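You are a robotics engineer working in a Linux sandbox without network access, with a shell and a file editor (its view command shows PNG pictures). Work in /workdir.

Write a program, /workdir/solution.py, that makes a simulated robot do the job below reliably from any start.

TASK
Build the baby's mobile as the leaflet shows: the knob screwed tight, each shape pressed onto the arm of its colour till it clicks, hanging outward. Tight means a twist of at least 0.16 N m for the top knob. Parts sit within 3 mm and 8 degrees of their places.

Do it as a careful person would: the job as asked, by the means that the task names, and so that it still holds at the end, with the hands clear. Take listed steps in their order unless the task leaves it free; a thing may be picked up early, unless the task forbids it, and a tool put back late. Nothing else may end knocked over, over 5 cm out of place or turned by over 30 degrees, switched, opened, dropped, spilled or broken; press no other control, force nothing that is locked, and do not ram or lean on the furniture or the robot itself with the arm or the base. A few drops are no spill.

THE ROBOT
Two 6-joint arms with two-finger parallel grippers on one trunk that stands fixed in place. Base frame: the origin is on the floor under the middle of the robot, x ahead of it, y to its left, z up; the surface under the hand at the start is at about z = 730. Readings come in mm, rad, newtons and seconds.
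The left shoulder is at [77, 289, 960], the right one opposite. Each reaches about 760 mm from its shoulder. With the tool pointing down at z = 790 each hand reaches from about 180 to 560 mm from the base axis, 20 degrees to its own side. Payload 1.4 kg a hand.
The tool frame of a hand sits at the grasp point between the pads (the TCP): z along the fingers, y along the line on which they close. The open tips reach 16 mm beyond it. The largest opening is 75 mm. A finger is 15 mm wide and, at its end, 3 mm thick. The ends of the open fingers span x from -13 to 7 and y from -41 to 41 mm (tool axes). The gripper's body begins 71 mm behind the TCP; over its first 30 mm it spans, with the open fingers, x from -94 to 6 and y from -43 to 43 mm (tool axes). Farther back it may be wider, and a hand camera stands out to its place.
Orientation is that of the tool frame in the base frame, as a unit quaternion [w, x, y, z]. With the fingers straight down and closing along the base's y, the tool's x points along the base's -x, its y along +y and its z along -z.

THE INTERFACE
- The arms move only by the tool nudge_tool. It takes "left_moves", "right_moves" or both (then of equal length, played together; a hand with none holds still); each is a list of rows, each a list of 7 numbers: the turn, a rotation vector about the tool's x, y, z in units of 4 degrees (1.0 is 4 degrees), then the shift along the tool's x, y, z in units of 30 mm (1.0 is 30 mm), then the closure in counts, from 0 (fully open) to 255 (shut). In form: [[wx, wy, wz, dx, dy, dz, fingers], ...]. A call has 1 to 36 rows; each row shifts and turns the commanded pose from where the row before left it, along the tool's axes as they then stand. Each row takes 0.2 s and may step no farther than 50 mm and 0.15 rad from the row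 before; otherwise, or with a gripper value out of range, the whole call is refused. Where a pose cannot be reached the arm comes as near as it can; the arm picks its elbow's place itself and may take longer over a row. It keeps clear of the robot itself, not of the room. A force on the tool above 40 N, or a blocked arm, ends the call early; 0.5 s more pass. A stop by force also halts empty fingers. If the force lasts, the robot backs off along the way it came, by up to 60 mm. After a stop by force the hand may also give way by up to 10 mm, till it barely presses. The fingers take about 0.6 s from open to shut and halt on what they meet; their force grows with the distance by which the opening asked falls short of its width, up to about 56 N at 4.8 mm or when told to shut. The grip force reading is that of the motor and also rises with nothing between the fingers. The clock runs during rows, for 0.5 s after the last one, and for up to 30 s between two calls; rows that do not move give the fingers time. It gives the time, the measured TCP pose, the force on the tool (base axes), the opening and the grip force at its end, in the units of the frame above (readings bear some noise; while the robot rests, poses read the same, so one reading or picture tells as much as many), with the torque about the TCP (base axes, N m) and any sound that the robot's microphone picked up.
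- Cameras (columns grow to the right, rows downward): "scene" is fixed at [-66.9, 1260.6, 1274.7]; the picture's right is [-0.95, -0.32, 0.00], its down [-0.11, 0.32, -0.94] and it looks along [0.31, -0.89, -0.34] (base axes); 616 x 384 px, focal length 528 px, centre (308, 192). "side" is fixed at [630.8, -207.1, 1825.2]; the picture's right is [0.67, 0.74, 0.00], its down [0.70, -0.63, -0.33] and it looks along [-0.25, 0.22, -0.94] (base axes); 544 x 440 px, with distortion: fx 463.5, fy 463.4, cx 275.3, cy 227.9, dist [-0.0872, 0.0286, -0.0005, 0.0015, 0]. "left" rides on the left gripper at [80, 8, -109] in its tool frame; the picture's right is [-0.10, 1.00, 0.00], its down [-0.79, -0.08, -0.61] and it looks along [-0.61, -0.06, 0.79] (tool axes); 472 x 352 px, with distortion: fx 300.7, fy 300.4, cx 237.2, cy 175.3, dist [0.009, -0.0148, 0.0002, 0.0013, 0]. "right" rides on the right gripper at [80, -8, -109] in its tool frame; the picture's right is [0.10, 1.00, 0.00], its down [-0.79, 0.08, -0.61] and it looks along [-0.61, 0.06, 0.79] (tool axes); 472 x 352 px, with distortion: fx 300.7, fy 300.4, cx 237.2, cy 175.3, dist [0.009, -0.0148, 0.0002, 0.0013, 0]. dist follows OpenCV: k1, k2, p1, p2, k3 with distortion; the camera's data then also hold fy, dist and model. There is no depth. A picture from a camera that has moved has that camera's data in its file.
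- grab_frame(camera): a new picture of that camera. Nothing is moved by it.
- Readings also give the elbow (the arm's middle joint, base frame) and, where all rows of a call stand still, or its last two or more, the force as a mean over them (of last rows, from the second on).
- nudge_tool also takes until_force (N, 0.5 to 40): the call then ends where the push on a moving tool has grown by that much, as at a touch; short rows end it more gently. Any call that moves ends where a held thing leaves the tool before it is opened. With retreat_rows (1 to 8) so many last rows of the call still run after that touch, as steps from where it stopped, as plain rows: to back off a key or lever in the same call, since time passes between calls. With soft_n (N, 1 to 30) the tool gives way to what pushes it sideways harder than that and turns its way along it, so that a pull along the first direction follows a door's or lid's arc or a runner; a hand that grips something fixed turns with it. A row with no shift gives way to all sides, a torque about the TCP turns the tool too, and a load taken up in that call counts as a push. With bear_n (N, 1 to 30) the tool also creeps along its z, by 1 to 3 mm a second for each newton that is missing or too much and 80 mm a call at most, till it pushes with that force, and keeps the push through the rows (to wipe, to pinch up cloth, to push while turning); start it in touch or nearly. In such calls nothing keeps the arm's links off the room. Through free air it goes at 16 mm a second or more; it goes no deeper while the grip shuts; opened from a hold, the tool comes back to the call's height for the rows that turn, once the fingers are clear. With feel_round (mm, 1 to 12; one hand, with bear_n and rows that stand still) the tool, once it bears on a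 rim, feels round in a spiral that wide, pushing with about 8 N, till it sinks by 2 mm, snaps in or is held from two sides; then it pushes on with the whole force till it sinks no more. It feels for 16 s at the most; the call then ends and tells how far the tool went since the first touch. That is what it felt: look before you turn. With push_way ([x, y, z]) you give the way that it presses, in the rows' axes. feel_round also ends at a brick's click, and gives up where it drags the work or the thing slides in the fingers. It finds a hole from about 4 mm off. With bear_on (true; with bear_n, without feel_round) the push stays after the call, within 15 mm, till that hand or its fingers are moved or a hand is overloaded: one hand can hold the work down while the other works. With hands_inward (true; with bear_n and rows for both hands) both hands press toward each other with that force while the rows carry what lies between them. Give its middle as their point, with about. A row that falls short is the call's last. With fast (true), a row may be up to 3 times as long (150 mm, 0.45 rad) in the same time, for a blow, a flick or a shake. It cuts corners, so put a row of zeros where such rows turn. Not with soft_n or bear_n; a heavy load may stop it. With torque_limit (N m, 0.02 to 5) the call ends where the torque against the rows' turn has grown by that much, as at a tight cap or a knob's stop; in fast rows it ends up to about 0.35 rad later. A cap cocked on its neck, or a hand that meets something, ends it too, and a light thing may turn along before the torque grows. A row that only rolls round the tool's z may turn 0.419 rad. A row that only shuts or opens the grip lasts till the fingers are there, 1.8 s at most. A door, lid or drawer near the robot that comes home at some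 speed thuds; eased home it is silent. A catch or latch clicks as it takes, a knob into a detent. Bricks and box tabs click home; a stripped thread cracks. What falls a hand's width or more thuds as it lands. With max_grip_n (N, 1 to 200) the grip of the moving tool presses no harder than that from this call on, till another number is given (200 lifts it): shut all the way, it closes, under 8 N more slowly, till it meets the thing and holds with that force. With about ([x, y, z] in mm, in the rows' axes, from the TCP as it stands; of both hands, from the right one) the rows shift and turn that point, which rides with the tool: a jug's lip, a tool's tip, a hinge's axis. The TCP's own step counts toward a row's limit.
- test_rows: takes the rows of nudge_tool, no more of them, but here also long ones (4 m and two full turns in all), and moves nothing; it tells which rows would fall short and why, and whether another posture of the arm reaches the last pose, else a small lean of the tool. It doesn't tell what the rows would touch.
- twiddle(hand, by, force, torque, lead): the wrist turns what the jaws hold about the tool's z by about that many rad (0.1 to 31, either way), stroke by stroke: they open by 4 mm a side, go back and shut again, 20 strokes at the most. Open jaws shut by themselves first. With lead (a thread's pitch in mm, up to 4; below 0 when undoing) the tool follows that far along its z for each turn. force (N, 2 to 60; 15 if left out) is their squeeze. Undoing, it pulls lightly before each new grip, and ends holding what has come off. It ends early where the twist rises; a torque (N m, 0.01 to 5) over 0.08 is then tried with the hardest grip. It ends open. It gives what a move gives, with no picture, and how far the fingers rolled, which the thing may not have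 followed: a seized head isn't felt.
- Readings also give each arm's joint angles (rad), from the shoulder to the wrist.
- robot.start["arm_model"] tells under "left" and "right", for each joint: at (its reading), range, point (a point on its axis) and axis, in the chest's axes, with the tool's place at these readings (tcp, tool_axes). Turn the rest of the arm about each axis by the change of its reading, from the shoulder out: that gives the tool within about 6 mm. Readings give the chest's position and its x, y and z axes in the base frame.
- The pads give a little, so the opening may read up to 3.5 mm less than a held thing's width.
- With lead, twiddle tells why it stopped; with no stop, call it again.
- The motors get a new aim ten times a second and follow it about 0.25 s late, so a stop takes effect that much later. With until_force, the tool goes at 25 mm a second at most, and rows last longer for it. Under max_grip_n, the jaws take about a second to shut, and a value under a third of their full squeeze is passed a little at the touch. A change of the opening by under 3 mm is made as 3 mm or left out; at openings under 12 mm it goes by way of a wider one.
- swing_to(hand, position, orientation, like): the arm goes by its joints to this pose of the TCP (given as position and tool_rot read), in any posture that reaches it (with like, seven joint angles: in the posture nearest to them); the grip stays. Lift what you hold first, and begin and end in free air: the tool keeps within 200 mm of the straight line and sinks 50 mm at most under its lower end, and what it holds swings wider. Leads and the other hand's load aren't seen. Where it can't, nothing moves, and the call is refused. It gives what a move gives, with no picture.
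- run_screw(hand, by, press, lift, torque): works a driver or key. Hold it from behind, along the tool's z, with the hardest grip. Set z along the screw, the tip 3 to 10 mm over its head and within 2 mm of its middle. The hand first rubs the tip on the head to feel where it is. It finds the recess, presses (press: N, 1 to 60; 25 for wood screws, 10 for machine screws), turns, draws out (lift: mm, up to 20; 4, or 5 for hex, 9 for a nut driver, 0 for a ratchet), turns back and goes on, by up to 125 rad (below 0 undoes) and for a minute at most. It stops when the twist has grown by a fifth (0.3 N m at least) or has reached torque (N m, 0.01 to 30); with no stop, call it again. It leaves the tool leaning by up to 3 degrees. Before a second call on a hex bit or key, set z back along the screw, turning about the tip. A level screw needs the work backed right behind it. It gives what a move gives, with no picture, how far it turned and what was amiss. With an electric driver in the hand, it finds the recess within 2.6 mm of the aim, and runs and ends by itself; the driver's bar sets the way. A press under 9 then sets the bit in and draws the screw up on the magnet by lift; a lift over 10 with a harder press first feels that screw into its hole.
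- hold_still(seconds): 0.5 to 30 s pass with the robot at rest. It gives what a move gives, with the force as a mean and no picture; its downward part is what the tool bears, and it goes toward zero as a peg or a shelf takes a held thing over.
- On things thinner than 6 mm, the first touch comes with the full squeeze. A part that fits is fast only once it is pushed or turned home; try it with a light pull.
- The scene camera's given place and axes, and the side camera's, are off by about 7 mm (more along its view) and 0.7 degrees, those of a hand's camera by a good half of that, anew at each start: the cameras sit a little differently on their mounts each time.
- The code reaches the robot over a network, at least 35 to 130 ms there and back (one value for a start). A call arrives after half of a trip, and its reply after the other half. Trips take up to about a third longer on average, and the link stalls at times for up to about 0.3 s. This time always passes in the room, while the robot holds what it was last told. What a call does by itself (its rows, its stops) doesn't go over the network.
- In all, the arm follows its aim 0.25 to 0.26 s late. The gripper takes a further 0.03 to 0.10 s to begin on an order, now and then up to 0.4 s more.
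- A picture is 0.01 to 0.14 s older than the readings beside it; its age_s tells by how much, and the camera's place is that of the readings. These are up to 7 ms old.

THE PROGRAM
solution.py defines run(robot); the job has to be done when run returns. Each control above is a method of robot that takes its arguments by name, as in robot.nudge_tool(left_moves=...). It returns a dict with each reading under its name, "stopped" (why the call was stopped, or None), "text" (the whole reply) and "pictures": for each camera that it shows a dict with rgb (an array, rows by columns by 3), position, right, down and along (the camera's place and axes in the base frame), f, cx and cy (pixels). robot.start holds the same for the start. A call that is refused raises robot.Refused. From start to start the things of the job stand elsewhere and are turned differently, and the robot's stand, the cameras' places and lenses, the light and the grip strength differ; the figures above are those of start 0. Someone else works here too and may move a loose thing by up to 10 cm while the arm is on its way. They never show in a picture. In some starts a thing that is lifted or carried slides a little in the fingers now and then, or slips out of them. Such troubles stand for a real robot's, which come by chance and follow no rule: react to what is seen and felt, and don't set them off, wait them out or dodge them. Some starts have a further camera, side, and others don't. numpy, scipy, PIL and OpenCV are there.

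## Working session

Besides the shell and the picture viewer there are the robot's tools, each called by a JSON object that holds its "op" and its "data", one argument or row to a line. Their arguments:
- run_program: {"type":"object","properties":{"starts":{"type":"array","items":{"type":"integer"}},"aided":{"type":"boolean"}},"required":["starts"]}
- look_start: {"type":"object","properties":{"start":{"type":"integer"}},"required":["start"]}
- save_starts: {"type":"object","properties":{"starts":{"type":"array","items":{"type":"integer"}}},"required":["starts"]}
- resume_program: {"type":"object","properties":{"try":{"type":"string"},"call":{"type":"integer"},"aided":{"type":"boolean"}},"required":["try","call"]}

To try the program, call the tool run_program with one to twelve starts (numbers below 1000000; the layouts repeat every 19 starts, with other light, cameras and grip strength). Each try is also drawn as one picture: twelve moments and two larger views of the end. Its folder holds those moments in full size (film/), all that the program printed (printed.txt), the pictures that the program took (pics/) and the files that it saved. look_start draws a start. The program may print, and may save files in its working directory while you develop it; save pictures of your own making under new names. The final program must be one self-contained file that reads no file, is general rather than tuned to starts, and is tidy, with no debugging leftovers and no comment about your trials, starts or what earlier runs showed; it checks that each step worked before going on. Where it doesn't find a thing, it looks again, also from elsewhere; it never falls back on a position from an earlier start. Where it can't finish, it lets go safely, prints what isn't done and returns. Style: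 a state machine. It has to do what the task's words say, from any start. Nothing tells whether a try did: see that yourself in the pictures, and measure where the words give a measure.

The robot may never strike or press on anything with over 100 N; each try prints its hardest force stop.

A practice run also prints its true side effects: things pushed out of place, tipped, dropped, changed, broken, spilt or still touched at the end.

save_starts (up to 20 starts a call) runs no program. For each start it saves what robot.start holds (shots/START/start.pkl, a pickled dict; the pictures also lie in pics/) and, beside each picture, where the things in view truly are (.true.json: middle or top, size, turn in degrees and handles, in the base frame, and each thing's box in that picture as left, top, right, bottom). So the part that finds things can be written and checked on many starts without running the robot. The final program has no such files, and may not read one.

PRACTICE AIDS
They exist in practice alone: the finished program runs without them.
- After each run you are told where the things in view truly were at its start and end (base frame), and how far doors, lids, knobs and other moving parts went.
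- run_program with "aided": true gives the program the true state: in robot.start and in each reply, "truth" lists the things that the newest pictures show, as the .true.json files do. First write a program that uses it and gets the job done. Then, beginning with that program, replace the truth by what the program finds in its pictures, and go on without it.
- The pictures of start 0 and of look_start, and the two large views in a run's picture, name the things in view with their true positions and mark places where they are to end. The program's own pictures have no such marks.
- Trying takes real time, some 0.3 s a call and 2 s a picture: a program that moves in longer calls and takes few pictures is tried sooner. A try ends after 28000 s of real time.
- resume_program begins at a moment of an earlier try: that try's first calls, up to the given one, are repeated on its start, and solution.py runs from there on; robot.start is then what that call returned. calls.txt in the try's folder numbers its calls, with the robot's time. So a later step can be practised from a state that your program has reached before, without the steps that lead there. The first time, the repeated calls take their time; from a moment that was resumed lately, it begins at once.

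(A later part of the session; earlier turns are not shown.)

```bash
cd /workdir && wc -l src/*.py dev/* && cat src/a_head.py src/b_kin.py
```

```text
    95 src/a_head.py
    77 src/b_kin.py
   230 src/c_mesh.py
   155 src/d_est.py
   349 src/e_vis.py
   207 src/f_plan.py
   173 src/g_move.py
    35 dev/004_start13.cam
    41 dev/004_start18.cam
    43 dev/004_start3.cam
  1091 dev/b1.pkl
    20 dev/b1.py
    43 dev/base0.py
    88 dev/base1.py
    77 dev/cal0.py
    99 dev/cal1.py
    58 dev/cal2.py
    17 dev/dbg.py
    33 dev/e2.py
    25 dev/e3.py
    25 dev/e4.py
    31 dev/e5.py
    20 dev/g1.py
    10 dev/g2.py
    42 dev/g3.pkl
    44 dev/g3.py
    98 dev/geo.py
    20 dev/k5.py
   344 dev/km.pkl
    12 dev/km.py
    36 dev/km2.py
    32 dev/km3.py
     3 dev/r.sh
    38 dev/sh.py
    11 dev/sh1.pkl
    26 dev/sh1.py
   146 dev/sh2.pkl
    50 dev/sh2.py
    13 dev/st.py
     5 dev/st2.py
    28 dev/t1.py
  3990 total
"""Builds the table mobile: foot, mast, hub disc, three arms, top knob, six shapes.

The hands' cameras match mesh models of the parts to their pictures. One Kalman filter keeps the parts' poses together
with the errors of both arms, so that every picture also calibrates the arm that took it. A planner chooses grasps and
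paths that are free of collisions, and a state machine takes each part from where it lies to its seat and checks it.
Lengths are in mm and angles in rad, unless a name says degrees. A pose is a 4 x 4 matrix.
"""
from collections import namedtuple
from functools import lru_cache

import cv2
import numpy as np
from scipy.spatial import ConvexHull, cKDTree
from scipy.spatial.transform import Rotation

# ---------------------------------------------------------------------------------------------------------------------
# Poses

AHEAD, LEFT, UP = np.eye(3)
DEGREE = np.pi / 180
norm = np.linalg.norm


def unit(vector):
    return np.asarray(vector, float) / norm(vector)


def frame(position=(0, 0, 0), turn=(0, 0, 0)):
    """The pose with this position and this turn, given as a rotation vector or as a matrix."""
    pose, turn = np.eye(4), np.array(turn, float)
    pose[:3, :3] = turn if turn.ndim == 2 else cv2.Rodrigues(turn)[0]
    pose[:3, 3] = position
    return pose


def shift(x=0.0, y=0.0, z=0.0):
    return frame((x, y, z))


def spin(axis, degrees):
    return frame(turn=axis * degrees * DEGREE)


def inverse(pose):
    return frame(-pose[:3, 3] @ pose[:3, :3], pose[:3, :3].T)


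def carried(pose, points):
    return points @ pose[:3, :3].T + pose[:3, 3]


def twist(pose):
    """Position and rotation vector of a pose, as six numbers."""
    return np.concatenate([pose[:3, 3], Rotation.from_matrix(pose[:3, :3]).as_rotvec()])


def untwist(six):
    return frame(six[:3], six[3:])


def between(start, end):
    return twist(inverse(start) @ end)


def adjoint(pose):
    """Takes a small twist given in the pose's own frame to the frame in which the pose is given."""
    (x, y, z), turn, out = pose[:3, 3], pose[:3, :3], np.zeros((6, 6))
    out[:3, :3] = out[3:, 3:] = turn
    out[:3, 3:] = np.array([[0, -z, y], [z, 0, -x], [-y, x, 0]]) @ turn
    return out


def swing(start, end):
    """The smallest turn that takes one direction to another."""
    start, end = unit(start), unit(end)
    axis = np.cross(start, end)
    if norm(axis) < 1e-6:
        axis = np.cross(start, np.roll(start, 1) + (0.3, 0.5, 0.7))
    return frame(turn=unit(axis) * np.arccos(np.clip(start @ end, -1, 1)))


def turned(pose, turn, centre=None):
    """The pose after a turn given in the outer frame, about its own origin or about another centre."""
    centre = pose[:3, 3] if centre is None else np.asarray(centre, float)
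    return frame(centre) @ turn @ frame(-centre) @ pose


def spread(across, along, tilt_degrees, yaw_degrees, axis=UP):
    """Covariance of a twist, from its deviations across and along an axis, and in tilt of it and yaw about it."""
    on, cov = np.outer(axis, axis), np.zeros((6, 6))
    cov[:3, :3] = across ** 2 * (np.eye(3) - on) + along ** 2 * on
    cov[3:, 3:] = (tilt_degrees ** 2 * (np.eye(3) - on) + yaw_degrees ** 2 * on) * DEGREE ** 2
    return cov


# ---------------------------------------------------------------------------------------------------------------------
# The arms

SIDES = {"left": 1, "right": -1}
OTHER = {"left": "right", "right": "left"}
SHOULDERS = {side: np.array([60.0, 300.0 * sign, 960.0]) for side, sign in SIDES.items()}
SHOULDER_OFFSET, UPPER_ARM, FOREARM, ELBOW_KINK, WRIST_LINK = 20.0, 264.0, np.hypot(60, 245), np.arctan2(60, 245), 74.0
WRIST_TO_TCP = np.array([44.0, 0.0, 166.3])
LINK_MASSES = np.array([1.4, 1.0, 0.47, 0.4, 0.6])
# The elbow stops short of its full stretch, where the force reading is of no use.
LOWEST = np.array([-2.0, -1.3, 0.5, -1.536, 0.035, -2.059])
HIGHEST = np.array([2.0, 2.05, 2.95, 1.536, 3.107, 2.059])
FULL_OPENING = 75.0


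def arm_chain(side, joints):
    """A point on each joint's axis, the axes, and the tool's pose."""
    sign = SIDES[side]
    out = np.array([np.cos(joints[0]), -sign * np.sin(joints[0]), 0])
    across = np.array([-out[1], out[0], 0])
    pitch = joints[1] + joints[2] + joints[3]
    angles = np.array([joints[1], joints[1] + joints[2] - ELBOW_KINK, pitch, pitch + np.pi / 2])
    upper, fore, link, swivel = np.sin(angles)[:, None] * out + np.cos(angles)[:, None] * UP
    steps = [SHOULDERS[side], SHOULDER_OFFSET * out, UPPER_ARM * upper, FOREARM * fore, WRIST_LINK * link, 0 * UP]
    points = np.cumsum(steps, 0)
    z = link * np.sin(joints[4]) - sign * across * np.cos(joints[4])
    y = across * np.sin(joints[4]) + sign * link * np.cos(joints[4])
    cos, sin = np.cos(joints[5]), sign * np.sin(joints[5])
    turn = np.stack([swivel * cos - y * sin, y * cos + swivel * sin, z], 1)
    axes = np.array([-sign * UP, across, across, across, -sign * swivel, -sign * z])
    return points, axes, frame(points[5] + turn @ WRIST_TO_TCP, turn)


def tool_pose(side, joints):
    return arm_chain(side, joints)[2]


def arm_joints(side, poses):
    """The joint angles for one pose of the tool or for an array of them; NaN where it is out of reach."""
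    sign = SIDES[side]
    x, z = poses[..., :3, 0], poses[..., :3, 2]
    wrist = poses[..., :3, 3] - poses[..., :3, :3] @ WRIST_TO_TCP - SHOULDERS[side]
    heading = np.arctan2(wrist[..., 1], wrist[..., 0])
    cos, sin = np.cos(heading), np.sin(heading)
    pitch = np.arctan2(z[..., 0] * cos + z[..., 1] * sin, z[..., 2]) % (2 * np.pi)
    swivel = np.stack([np.cos(pitch) * cos, np.cos(pitch) * sin, -np.sin(pitch)], -1)
    sideways = np.arccos(np.clip(sign * (z[..., 0] * sin - z[..., 1] * cos), -1, 1))
    roll = np.arctan2(-sign * np.sum(np.cross(z, swivel) * x, -1), np.sum(swivel * x, -1))
    out = np.hypot(wrist[..., 0], wrist[..., 1]) - SHOULDER_OFFSET - WRIST_LINK * np.sin(pitch)
    up = wrist[..., 2] - WRIST_LINK * np.cos(pitch)
    bend = (out ** 2 + up ** 2 - UPPER_ARM ** 2 - FOREARM ** 2) / (2 * UPPER_ARM * FOREARM)
    bend = np.arccos(np.where(np.abs(bend) < 1, bend, np.nan))
    lean = np.arctan2(out, up) - np.arctan2(FOREARM * np.sin(bend), UPPER_ARM + FOREARM * np.cos(bend))
    return np.stack([-sign * heading, lean, bend + ELBOW_KINK, pitch - lean - bend - ELBOW_KINK, sideways, roll], -1)


def leeway(joints):
    """How far the joints are from their nearest limit; below zero if they are beyond it."""
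    return np.nan_to_num(np.minimum(joints - LOWEST, HIGHEST - joints).min(-1), nan=-1.0)


def weight_torques(side, joints):
    """The torques (N m) of the arm's own weight about its joints."""
    points, axes, tool = arm_chain(side, joints)
    centres = np.vstack([(points[1:4] + points[2:5]) / 2, points[4], points[4] + 70 * tool[:3, 2]])
    beyond = np.triu(np.ones((6, 5)), -1) * LINK_MASSES
    moment = beyond @ centres - beyond.sum(1)[:, None] * points
    return 9.81e-3 * (moment[:, 0] * axes[:, 1] - moment[:, 1] * axes[:, 0])


def camera_mount(side):
    """The pose of a hand's camera in the tool frame, as built."""
    sign = SIDES[side]
    axes = np.array([[-0.0975 * sign, 0.9952, 0], [-0.7873, -0.077 * sign, -0.6118], [-0.609, -0.0595 * sign, 0.791]])
    return frame((80, 7.65 * sign, -109), Rotation.from_matrix(axes.T).as_matrix())
```

```bash
cd /workdir && cat src/c_mesh.py src/d_est.py
```

```text
# ---------------------------------------------------------------------------------------------------------------------
# Meshes: a solid is a pair (vertices, triangles)


def ring(count, z, radius=None, flats=None):
    """Points round the z axis: on a circle, or on a hexagon with a flat toward +x."""
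    angle = np.arange(count) * 2 * np.pi / count + np.pi / 6
    if flats is None:
        radius = radius / np.sqrt(np.cos(np.pi / count))
    else:
        radius = flats / 2 / np.cos((angle + np.pi / 6) % (np.pi / 3) - np.pi / 6)
    return np.stack([radius * np.cos(angle), radius * np.sin(angle), np.full(count, float(z))], 1)


def triangulate(points):
    """Ear clipping of a counter-clockwise polygon."""
    def area(a, b, c):
        return (b[0] - a[0]) * (c[1] - a[1]) - (b[1] - a[1]) * (c[0] - a[0])

    points, left, out = np.asarray(points).tolist(), list(range(len(points))), []
    while len(left) > 2:
        for k in range(len(left)):
            ear = left[k - 2], left[k - 1], left[k]
            a, b, c = (points[i] for i in ear)
            inside = (min(area(a, b, p), area(b, c, p), area(c, a, p)) > -1e-9
                      for p in (points[i] for i in left if i not in ear))
            if area(a, b, c) > 1e-9 and not any(inside):
                break
        out.append(ear)
        del left[k - 1]
    return out


def loft(*rings, hollow=False):
    """A solid through rings of equal length. A hollow one joins the last ring to the first; else both are capped."""
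    n, m = len(rings[0]), len(rings)
    faces = []
    for k in range(m if hollow else m - 1):
        for i in range(n):
            a, b, c, d = k * n + i, k * n + (i + 1) % n, (k + 1) % m * n + (i + 1) % n, (k + 1) % m * n + i
            faces += [(a, b, c), (a, c, d)]
    if not hollow:
        faces += [(c, b, a) for a, b, c in triangulate(rings[0][:, :2])]
        faces += [tuple((m - 1) * n + i for i in ear) for ear in triangulate(rings[-1][:, :2])]
    return np.concatenate(rings), np.array(faces)


def prism(outline, z0, z1):
    outline = np.array(outline, float)
    if cv2.contourArea(outline.astype(np.float32), True) < 0:
        outline = outline[::-1]
    return loft(*(np.column_stack([outline, np.full(len(outline), z)]) for z in (z0, z1)))


def box(x0, x1, y0, y1, z0, z1):
    return prism([(x0, y0), (x1, y0), (x1, y1), (x0, y1)], z0, z1)


def cylinder(radius, z0, z1, count=12):
    return loft(ring(count, z0, radius), ring(count, z1, radius))


def put(pose, solid):
    return carried(pose, solid[0]), solid[1]


class Model:
    """A mesh of (solid, colour) pieces, with samples along its edges and a cloud of points on its surface.

    Beyond round_from, the model's facets stand for a body of revolution, and so tell nothing of its yaw.
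    """

    def __init__(self, pieces, spacing=2.5, round_from=np.inf, yaw_period=360):
        offsets = np.cumsum([0] + [len(solid[0]) for solid, _ in pieces])
        self.verts = np.concatenate([solid[0] for solid, _ in pieces])
        self.faces = np.concatenate([solid[1] + offset for (solid, _), offset in zip(pieces, offsets)])
        self.colours = np.concatenate([[COLOURS.index(colour)] * len(solid[1]) for solid, colour in pieces])
        self.main_colour = COLOURS.index(pieces[0][1])
        self.yaw_period = yaw_period
        corners = self.verts[self.faces]
        normals = np.cross(corners[:, 1] - corners[:, 0], corners[:, 2] - corners[:, 0])
        areas = norm(normals, axis=1) / 2
        self.normals = normals / np.maximum(2 * areas[:, None], 1e-9)
        volumes = np.sum(normals * corners[:, 0], 1)
        self.mass_centre = volumes @ corners.sum(1) / (4 * volumes.sum())
        self.middle = (self.verts.min(0) + self.verts.max(0)) / 2
        self.radius = norm(self.verts - self.middle, axis=1).max()
        self.sample_edges(spacing)
        self.round = norm(self.points[:, :2], axis=1) >= round_from
        random = np.random.default_rng(0)
        count = int(min(areas.sum() / 12, 1200))
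        self.cloud_faces = random.choice(len(areas), count, p=areas / areas.sum())
        self.cloud = np.einsum("nk,nki->ni", random.dirichlet(np.ones(3), count), corners[self.cloud_faces])
        self.shell = np.concatenate([self.cloud, self.points[self.sharp], self.verts])

    def sample_edges(self, spacing):
        owner = {(face[i - 1], face[i]): k for k, face in enumerate(self.faces.tolist()) for i in range(3)}
        edges = np.array([(i, j, k, owner[j, i]) for (i, j), k in owner.items() if i < j])
        flatness = np.sum(self.normals[edges[:, 2]] * self.normals[edges[:, 3]], 1)
        edges, flatness = edges[flatness < 0.9999], flatness[flatness < 0.9999]
        along = self.verts[edges[:, 1]] - self.verts[edges[:, 0]]
        length = norm(along, axis=1)
        count = np.maximum(1, np.round(length / spacing)).astype(int)
        index = np.repeat(np.arange(len(edges)), count)
        part = np.concatenate([(np.arange(n) + 0.5) / n for n in count])
        self.points = self.verts[edges[index, 0]] + along[index] * part[:, None]
        self.steps = (along / count[:, None])[index]
        self.sides = edges[index, 2:]
        self.sharp = flatness[index] < 0.8

    @lru_cache(maxsize=None)
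    def rests(self):
        """The poses in which the model lies steadily on the plane z = 0."""
        hull, found = ConvexHull(self.verts), []
        heights = -(hull.equations[:, :3] @ self.mass_centre + hull.equations[:, 3])
        for k in np.argsort(heights):
            down = hull.equations[k, :3]
            pose = shift(z=-hull.equations[k, 3]) @ swing(down, -UP)
            points, centre = carried(pose, self.verts), carried(pose, self.mass_centre)
            footprint = cv2.convexHull(points[points[:, 2] < 0.3, :2].astype(np.float32))
            alike = (abs(down[2] + other[2, 2]) < 0.1 if self.yaw_period < 360 else down @ other[2, :3] < -0.98
                     for other in found)
            if cv2.pointPolygonTest(footprint, centre[:2].tolist(), True) > 0.05 * heights[k] and not any(alike):
                found.append(pose)
        return found


def first_hit(rays, verts, faces):
    """For rays (x / z, y / z) and a mesh in a camera's frame, the depth at which each ray meets it, or infinity."""
    a, b, c = verts[faces].transpose(1, 0, 2)
    sides = np.stack([np.cross(b, c), np.cross(c, a), np.cross(a, b)])
    volume = np.sum(a * sides[0], 1)
    front = (volume < -1e-9) & (np.maximum(np.maximum(a[:, 2], b[:, 2]), c[:, 2]) > 0)
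    if not front.any():
        return np.full(len(rays), np.inf)
    weights = np.column_stack([rays, np.ones(len(rays))]) @ (sides[:, front] / volume[front, None]).transpose(0, 2, 1)
    return 1 / np.maximum(np.where(weights.min(0) >= 0, weights.sum(0), 0).max(1), 1e-12)


# ---------------------------------------------------------------------------------------------------------------------
# The things

COLOURS = ["dark", "green", "wood", "white", "pink", "red", "orange", "yellow", "teal", "blue", "purple", "steel"]
TABLE_Z, BOARD_Z = 730.0, 739.0
BOARD_HALF = np.array([460.0, 170.0])
POSTS = [(x, y) for x in (215, 300, 385) for y in (-35, 95)]
POST_HEIGHT = 85.0
FOOT_RADIUS, BOSS_RADIUS, BOSS_TOP, SOCKET_DEPTH = 62.0, 22.2, 42.0, 30.0
MAST_SHOULDER, SPIGOT_TOP, STUD_TOP = 160.0, 196.0, 210.0
DISC_RADIUS, DISC_HEIGHT, ARM_HEIGHT, PIN_RADIUS, PIN_TOP = 26.0, 8.0, 9.0, 105.0, 19.0
KNOB_RADIUS, KNOB_HEIGHT, CAP_RADIUS, CAP_HEIGHT = 14.6, 25.0, 9.0, 12.5
# The arms from the lowest to the highest, each with its colours toward +x and -x, and its yaw in degrees.
ARMS = {"yellow/blue arm": ("yellow", "blue", 180), "pink/teal arm": ("pink", "teal", 240),
        "orange/purple arm": ("orange", "purple", 300)}
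SHAPES = {"cloud": "blue", "fish": "teal", "moon": "purple", "star": "yellow", "heart": "pink", "sun": "orange"}
PARTS = ["foot", "mast", "disc", *ARMS, "knob", *SHAPES]


def arc(radius, start, end, count, centre=(0, -53.9)):
    angle = np.linspace(start, end, count) * DEGREE
    return np.column_stack([radius * np.cos(angle), radius * np.sin(angle)]) + centre


def plate_outline(shape):
    """The outline of a shape's plate in y and z, with the origin in the mouth of its cap."""
    if shape in ("star", "sun"):
        points, outer, inner = (5, 27.6, 13.8) if shape == "star" else (10, 26.7, 20.0)
        return arc(np.tile([outer, inner], points), 90, 450 - 180 / points, 2 * points)
    if shape == "heart":
        t = np.arange(28) * 2 * np.pi / 28
        rise = 13 * np.cos(t) - 5 * np.cos(2 * t) - 2 * np.cos(3 * t) - np.cos(4 * t)
        return np.column_stack([26.2 * np.sin(t) ** 3, 1.61 * rise - 49.8])
    if shape == "moon":
        return np.concatenate([arc(25.8, 55.3, 304.7, 17, (-0.2, -53.9)), arc(21.2, 252, 108, 9, (14.4, -53.9))])
    if shape == "cloud":
        half = np.array([(3.5, -31.8), (7.5, -33.1), (12.8, -38.5), (17.6, -40.7), (22.4, -44.4), (27.1, -50.0),
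                         (27.9, -57.0), (24.1, -62.8), (16.3, -64.6)])
        return np.concatenate([half, half[::-1] * (-1, 1)])
    return [(27.7, -49.2), (21.1, -39.9), (10.8, -34.9), (-3.0, -34.1), (-15.2, -46.0), (-27.7, -37.4), (-27.7, -60.1),
            (-15.1, -52.1), (-2.6, -62.5), (10.9, -63.1), (21.3, -57.5)]


def build_models():
    foot = [ring(48, z, radius) for z, radius in ((0, 62), (22.7, 62), (25.1, 59.7), (25.1, 22.2), (41, 22.2), (42, 21.2))]
    socket = [ring(48, z, flats=flats) for z, flats in ((42, 23.5), (39.6, 20.7), (0, 20.7))]
    mast = [ring(6, z, flats=flats) for z, flats in ((0, 20.1), (160, 20.1), (160, 14.1), (196, 14.1))]
    disc = [ring(36, 0, 26), ring(36, 8, 26), ring(36, 8, flats=14.4), ring(36, 0, flats=14.4)]
    hub = [ring(6, z, flats=flats) for z, flats in ((0, 32.4), (9.1, 32.4), (9.1, 14.4), (0, 14.4))]
    knob = [ring(24, z, radius) for z, radius in ((0, 11.1), (4.8, 14.5), (19, 14.5), (25, 10.1))]
    posts = [(put(shift(x, y), solid), "wood") for x, y in POSTS
             for solid in (cylinder(8.1, 0, POST_HEIGHT), cylinder(2.4, POST_HEIGHT, 96, 6))]
    models = {
        "board": Model([(box(-456, 456, -166, 166, -0.1, 0), "green")] + posts, 8),
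        "leaflet": Model([(put(spin(LEFT, 27), box(0, 2, -210, 210, 0, 297)), "white")], 10),
        "foot": Model([(loft(*foot, *socket, hollow=True), "white")], 6, 15, 60),
        "mast": Model([(loft(*mast), "wood"), (cylinder(2.5, 196, STUD_TOP), "steel")], 3, yaw_period=60),
        "disc": Model([(loft(*disc, hollow=True), "white")], 3.5, 15, 60),
        "knob": Model([(loft(*knob), "red")], 3, 0, 15)}
    for name, (ahead, behind, _) in ARMS.items():
        bars = [(box(16.2, 115, -8.9, 8.9, 0, 9.1), ahead), (box(-115, -16.2, -8.9, 8.9, 0, 9.1), behind)]
        pins = [(put(shift(x), cylinder(2.7, 9.1, PIN_TOP)), "wood") for x in (PIN_RADIUS, -PIN_RADIUS)]
        models[name] = Model(bars + [(loft(*hub, hollow=True), "wood")] + pins, 3)
    upright = frame(turn=[[0, 0, 1], [1, 0, 0], [0, 1, 0]])
    for name, colour in SHAPES.items():
        solids = [cylinder(CAP_RADIUS, 0, CAP_HEIGHT, 18), box(7, 22.7, -3.9, 3.9, 5.6, 11.9),
                  box(15.8, 22.2, -2.8, 2.8, -45.6, 6), put(upright, prism(plate_outline(name), 15.3, 22.8))]
        models[name] = Model([(solid, colour) for solid in solids], 2)
    return models


MODELS = build_models()
# Sections through a finger from its root to its tip: z, the x of its back and front, the y of its inside and outside.
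FINGER = [(-56, -95, 8.6, 2.0, 23.5), (-48.2, -66, 7.1, 2.4, 22.7), (-17.8, -35.8, 7.3, 1.1, 10.2),
          (-10.9, -28.4, 7.0, 0.7, 7.5), (4, -15.6, 7.0, 0.0, 4.6), (16, -4.2, 6.6, 0.0, 2.8)]


def finger_sections(opening, sign):
    sections = [np.array([(back, inner, z), (front, inner, z), (front, outer, z), (back, outer, z)])
                for z, back, front, inner, outer in FINGER]
    return [((section + (0, opening / 2, 0)) * (1, sign, 1))[::sign] for section in sections]


@lru_cache(maxsize=None)
def gripper_model(opening):
    """What a camera sees of a gripper whose fingers are this far apart."""
    fingers = [loft(*finger_sections(opening, sign)) for sign in (1, -1)]
    body = [box(-95, 10, -50, 50, -90, -64), put(shift(-44), cylinder(30, -200, -90, 8))]
    return Model([(solid, "dark") for solid in fingers + body], 3)


# ---------------------------------------------------------------------------------------------------------------------
# What is known: a Kalman filter over the things' poses and the arms' errors

SLACK = spread(0.7, 0.7, 0.14, 0.14)
PLAY = spread(0.2, 0.2, 0.05, 0.05)


class World:
    """Each entry of the state has six numbers: a twist on a pose, or an amount for each joint of an arm.

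    A thing's pose is kept relative to its parent: None for the room, a side for a hand, or another thing. An arm's
    true pose follows from its readings by the errors of its base, its joints' offsets, their sag under weight and a
    slack that stands for all the rest and is forgotten as the arm moves on.
    """

    def __init__(self):
        errors = [(side, error) for side in SIDES for error in ("base", "offset", "sag", "slack", "camera")]
        self.slot = {key: slice(6 * k, 6 * k + 6) for k, key in enumerate(errors + list(MODELS))}
        self.cov = np.zeros((6 * len(self.slot),) * 2)
        self.value, self.parent, self.joints, self.opening = {}, {}, {}, {}
        self.clutter = []
        for side in SIDES:
            base_spread = np.diag(np.array([9, 4, 6, 0.3 * DEGREE, 0.5 * DEGREE, 0.3 * DEGREE]) ** 2)
            self.reset((side, "base"), frame((0, 0, -2.5), LEFT * -0.7 * DEGREE), base_spread)
            self.reset((side, "offset"), np.zeros(6), np.diag((np.array([0.7, 0.9, 1.2, 2.3, 2.3, 2.3]) * DEGREE) ** 2))
            self.reset((side, "sag"), np.array([0, 0.03, 0.06, 0.5, 1.1, 0]) * DEGREE,
                       np.diag((np.array([0, 0.04, 0.1, 0.4, 0.5, 0]) * DEGREE) ** 2))
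            self.reset((side, "slack"), np.eye(4), SLACK)
            self.reset((side, "camera"), camera_mount(side), spread(2.6, 5, 0.3, 0.3))
            self.parent[side, "camera"] = side

    def __contains__(self, name):
        return name in self.parent

    def things(self):
        return [name for name in MODELS if name in self]

    def children(self, parent):
        return [name for name in self.things() if self.parent[name] == parent]

    def root(self, name):
        """The thing that this one is built on, or itself."""
        return self.root(self.parent[name]) if self.parent[name] in MODELS else name

    def reset(self, key, value, cov):
        slot = self.slot[key]
        self.value[key] = value
        self.cov[slot], self.cov[:, slot] = 0, 0
        self.cov[slot, slot] = cov

    def add(self, name, parent, pose, cov):
        self.parent[name] = parent
        self.reset(name, pose, cov)

    def forget(self, name):
        for child in self.children(name):
            self.forget(child)
        self.parent.pop(name, None)

    def loosen(self, key, cov):
        self.cov[self.slot[key], self.slot[key]] += cov

    def read(self, side, joints, opening):
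        """Takes in an arm's new readings."""
        travel = norm(joints - self.joints.get(side, joints))
        self.joints[side], self.opening[side] = joints, opening
        if travel > 0.002:
            key, kept = (side, "slack"), np.exp(-travel / 0.7)
            self.value[key] = untwist(kept * twist(self.value[key]))
            self.cov[self.slot[key]] *= kept
            self.cov[:, self.slot[key]] *= kept
            self.loosen(key, (1 - kept ** 2) * SLACK + min(1.0, travel / 0.03) * PLAY)

    def base(self, side):
        return frame(SHOULDERS[side]) @ self.value[side, "base"] @ frame(-SHOULDERS[side])

    def bend(self, side, joints):
        return self.value[side, "offset"] + self.value[side, "sag"] * weight_torques(side, joints)

    def joints_for(self, side, pose):
        """The readings at which the tool truly has this pose."""
        true = arm_joints(side, inverse(self.base(side)) @ pose @ inverse(self.value[side, "slack"]))
        return true - self.bend(side, true - self.value[side, "offset"])

    def rough_joints(self, side, poses):
        """As joints_for, for an array of poses and to within a degree."""
        return arm_joints(side, inverse(self.base(side)) @ poses) - self.bend(side, self.joints[side])

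    def chain(self, side, joints):
        """Where the joints and the tool truly are at these readings."""
        base = self.base(side)
        points, axes, tool = arm_chain(side, joints + self.bend(side, joints))
        return carried(base, points), axes @ base[:3, :3].T, base @ tool @ self.value[side, "slack"]

    def pose(self, key):
        if key is None:
            return np.eye(4)
        if key in SIDES:
            return self.chain(key, self.joints[key])[2]
        return self.pose(self.parent[key]) @ self.value[key]

    def relative(self, viewer, key):
        return inverse(self.pose(viewer)) @ self.pose(key)

    def slope(self, key):
        """How the pose of a thing, a tool or a camera changes with the state, as a twist in its own frame."""
        slope = np.zeros((6, len(self.cov)))
        if key in SIDES:
            points, axes, tool = self.chain(key, self.joints[key])
            by_joint = adjoint(inverse(tool)) @ np.hstack([np.cross(points, axes), axes]).T
            slope[:, self.slot[key, "base"]] = adjoint(inverse(tool) @ self.base(key) @ frame(SHOULDERS[key]))
            slope[:, self.slot[key, "offset"]] = by_joint
            slope[:, self.slot[key, "sag"]] = by_joint * weight_torques(key, self.joints[key])
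            slope[:, self.slot[key, "slack"]] = np.eye(6)
        elif key is not None:
            slope = adjoint(inverse(self.value[key])) @ self.slope(self.parent[key])
            slope[:, self.slot[key]] = np.eye(6)
        return slope

    def relative_slope(self, viewer, key):
        return self.slope(key) - adjoint(self.relative(key, viewer)) @ self.slope(viewer)

    def doubt(self, viewer, key):
        """The covariance of one pose as seen from another."""
        slope = self.relative_slope(viewer, key)
        return slope @ self.cov @ slope.T

    def attach(self, name, parent, cov):
        """From now on the thing moves with another parent; cov tells how far it may have shifted in the change."""
        slope, pose, slot = self.relative_slope(parent, name), self.relative(parent, name), self.slot[name]
        self.cov[slot] = slope @ self.cov
        self.cov[:, slot] = self.cov @ slope.T
        self.parent[name], self.value[name] = parent, pose
        self.loosen(name, cov)

    def observe(self, viewer, key, pose, information, gradient=np.zeros(6)):
        """Takes in a measurement of one pose as seen from another: the Hessian and gradient of its cost near pose."""
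        before, change = dict(self.value), np.zeros(len(self.cov))
        for _ in range(3):
            slope = self.relative_slope(viewer, key)
            reach = self.cov @ slope.T
            gain = reach @ np.linalg.inv(np.eye(6) + information @ slope @ reach)
            change = -gain @ (gradient + information @ (between(pose, self.relative(viewer, key)) - slope @ change))
            for entry, value in before.items():
                step = change[self.slot[entry]]
                self.value[entry] = value + step if value.ndim == 1 else value @ untwist(step)
        self.cov -= gain @ information @ reach.T
        self.cov = (self.cov + self.cov.T) / 2

    def ground(self, points):
        """The height of the board or the table under each point."""
        on_board = (np.abs(carried(inverse(self.value["board"]), points)[..., :2]) < BOARD_HALF).all(-1)
        return np.where(on_board, BOARD_Z, TABLE_Z)
```

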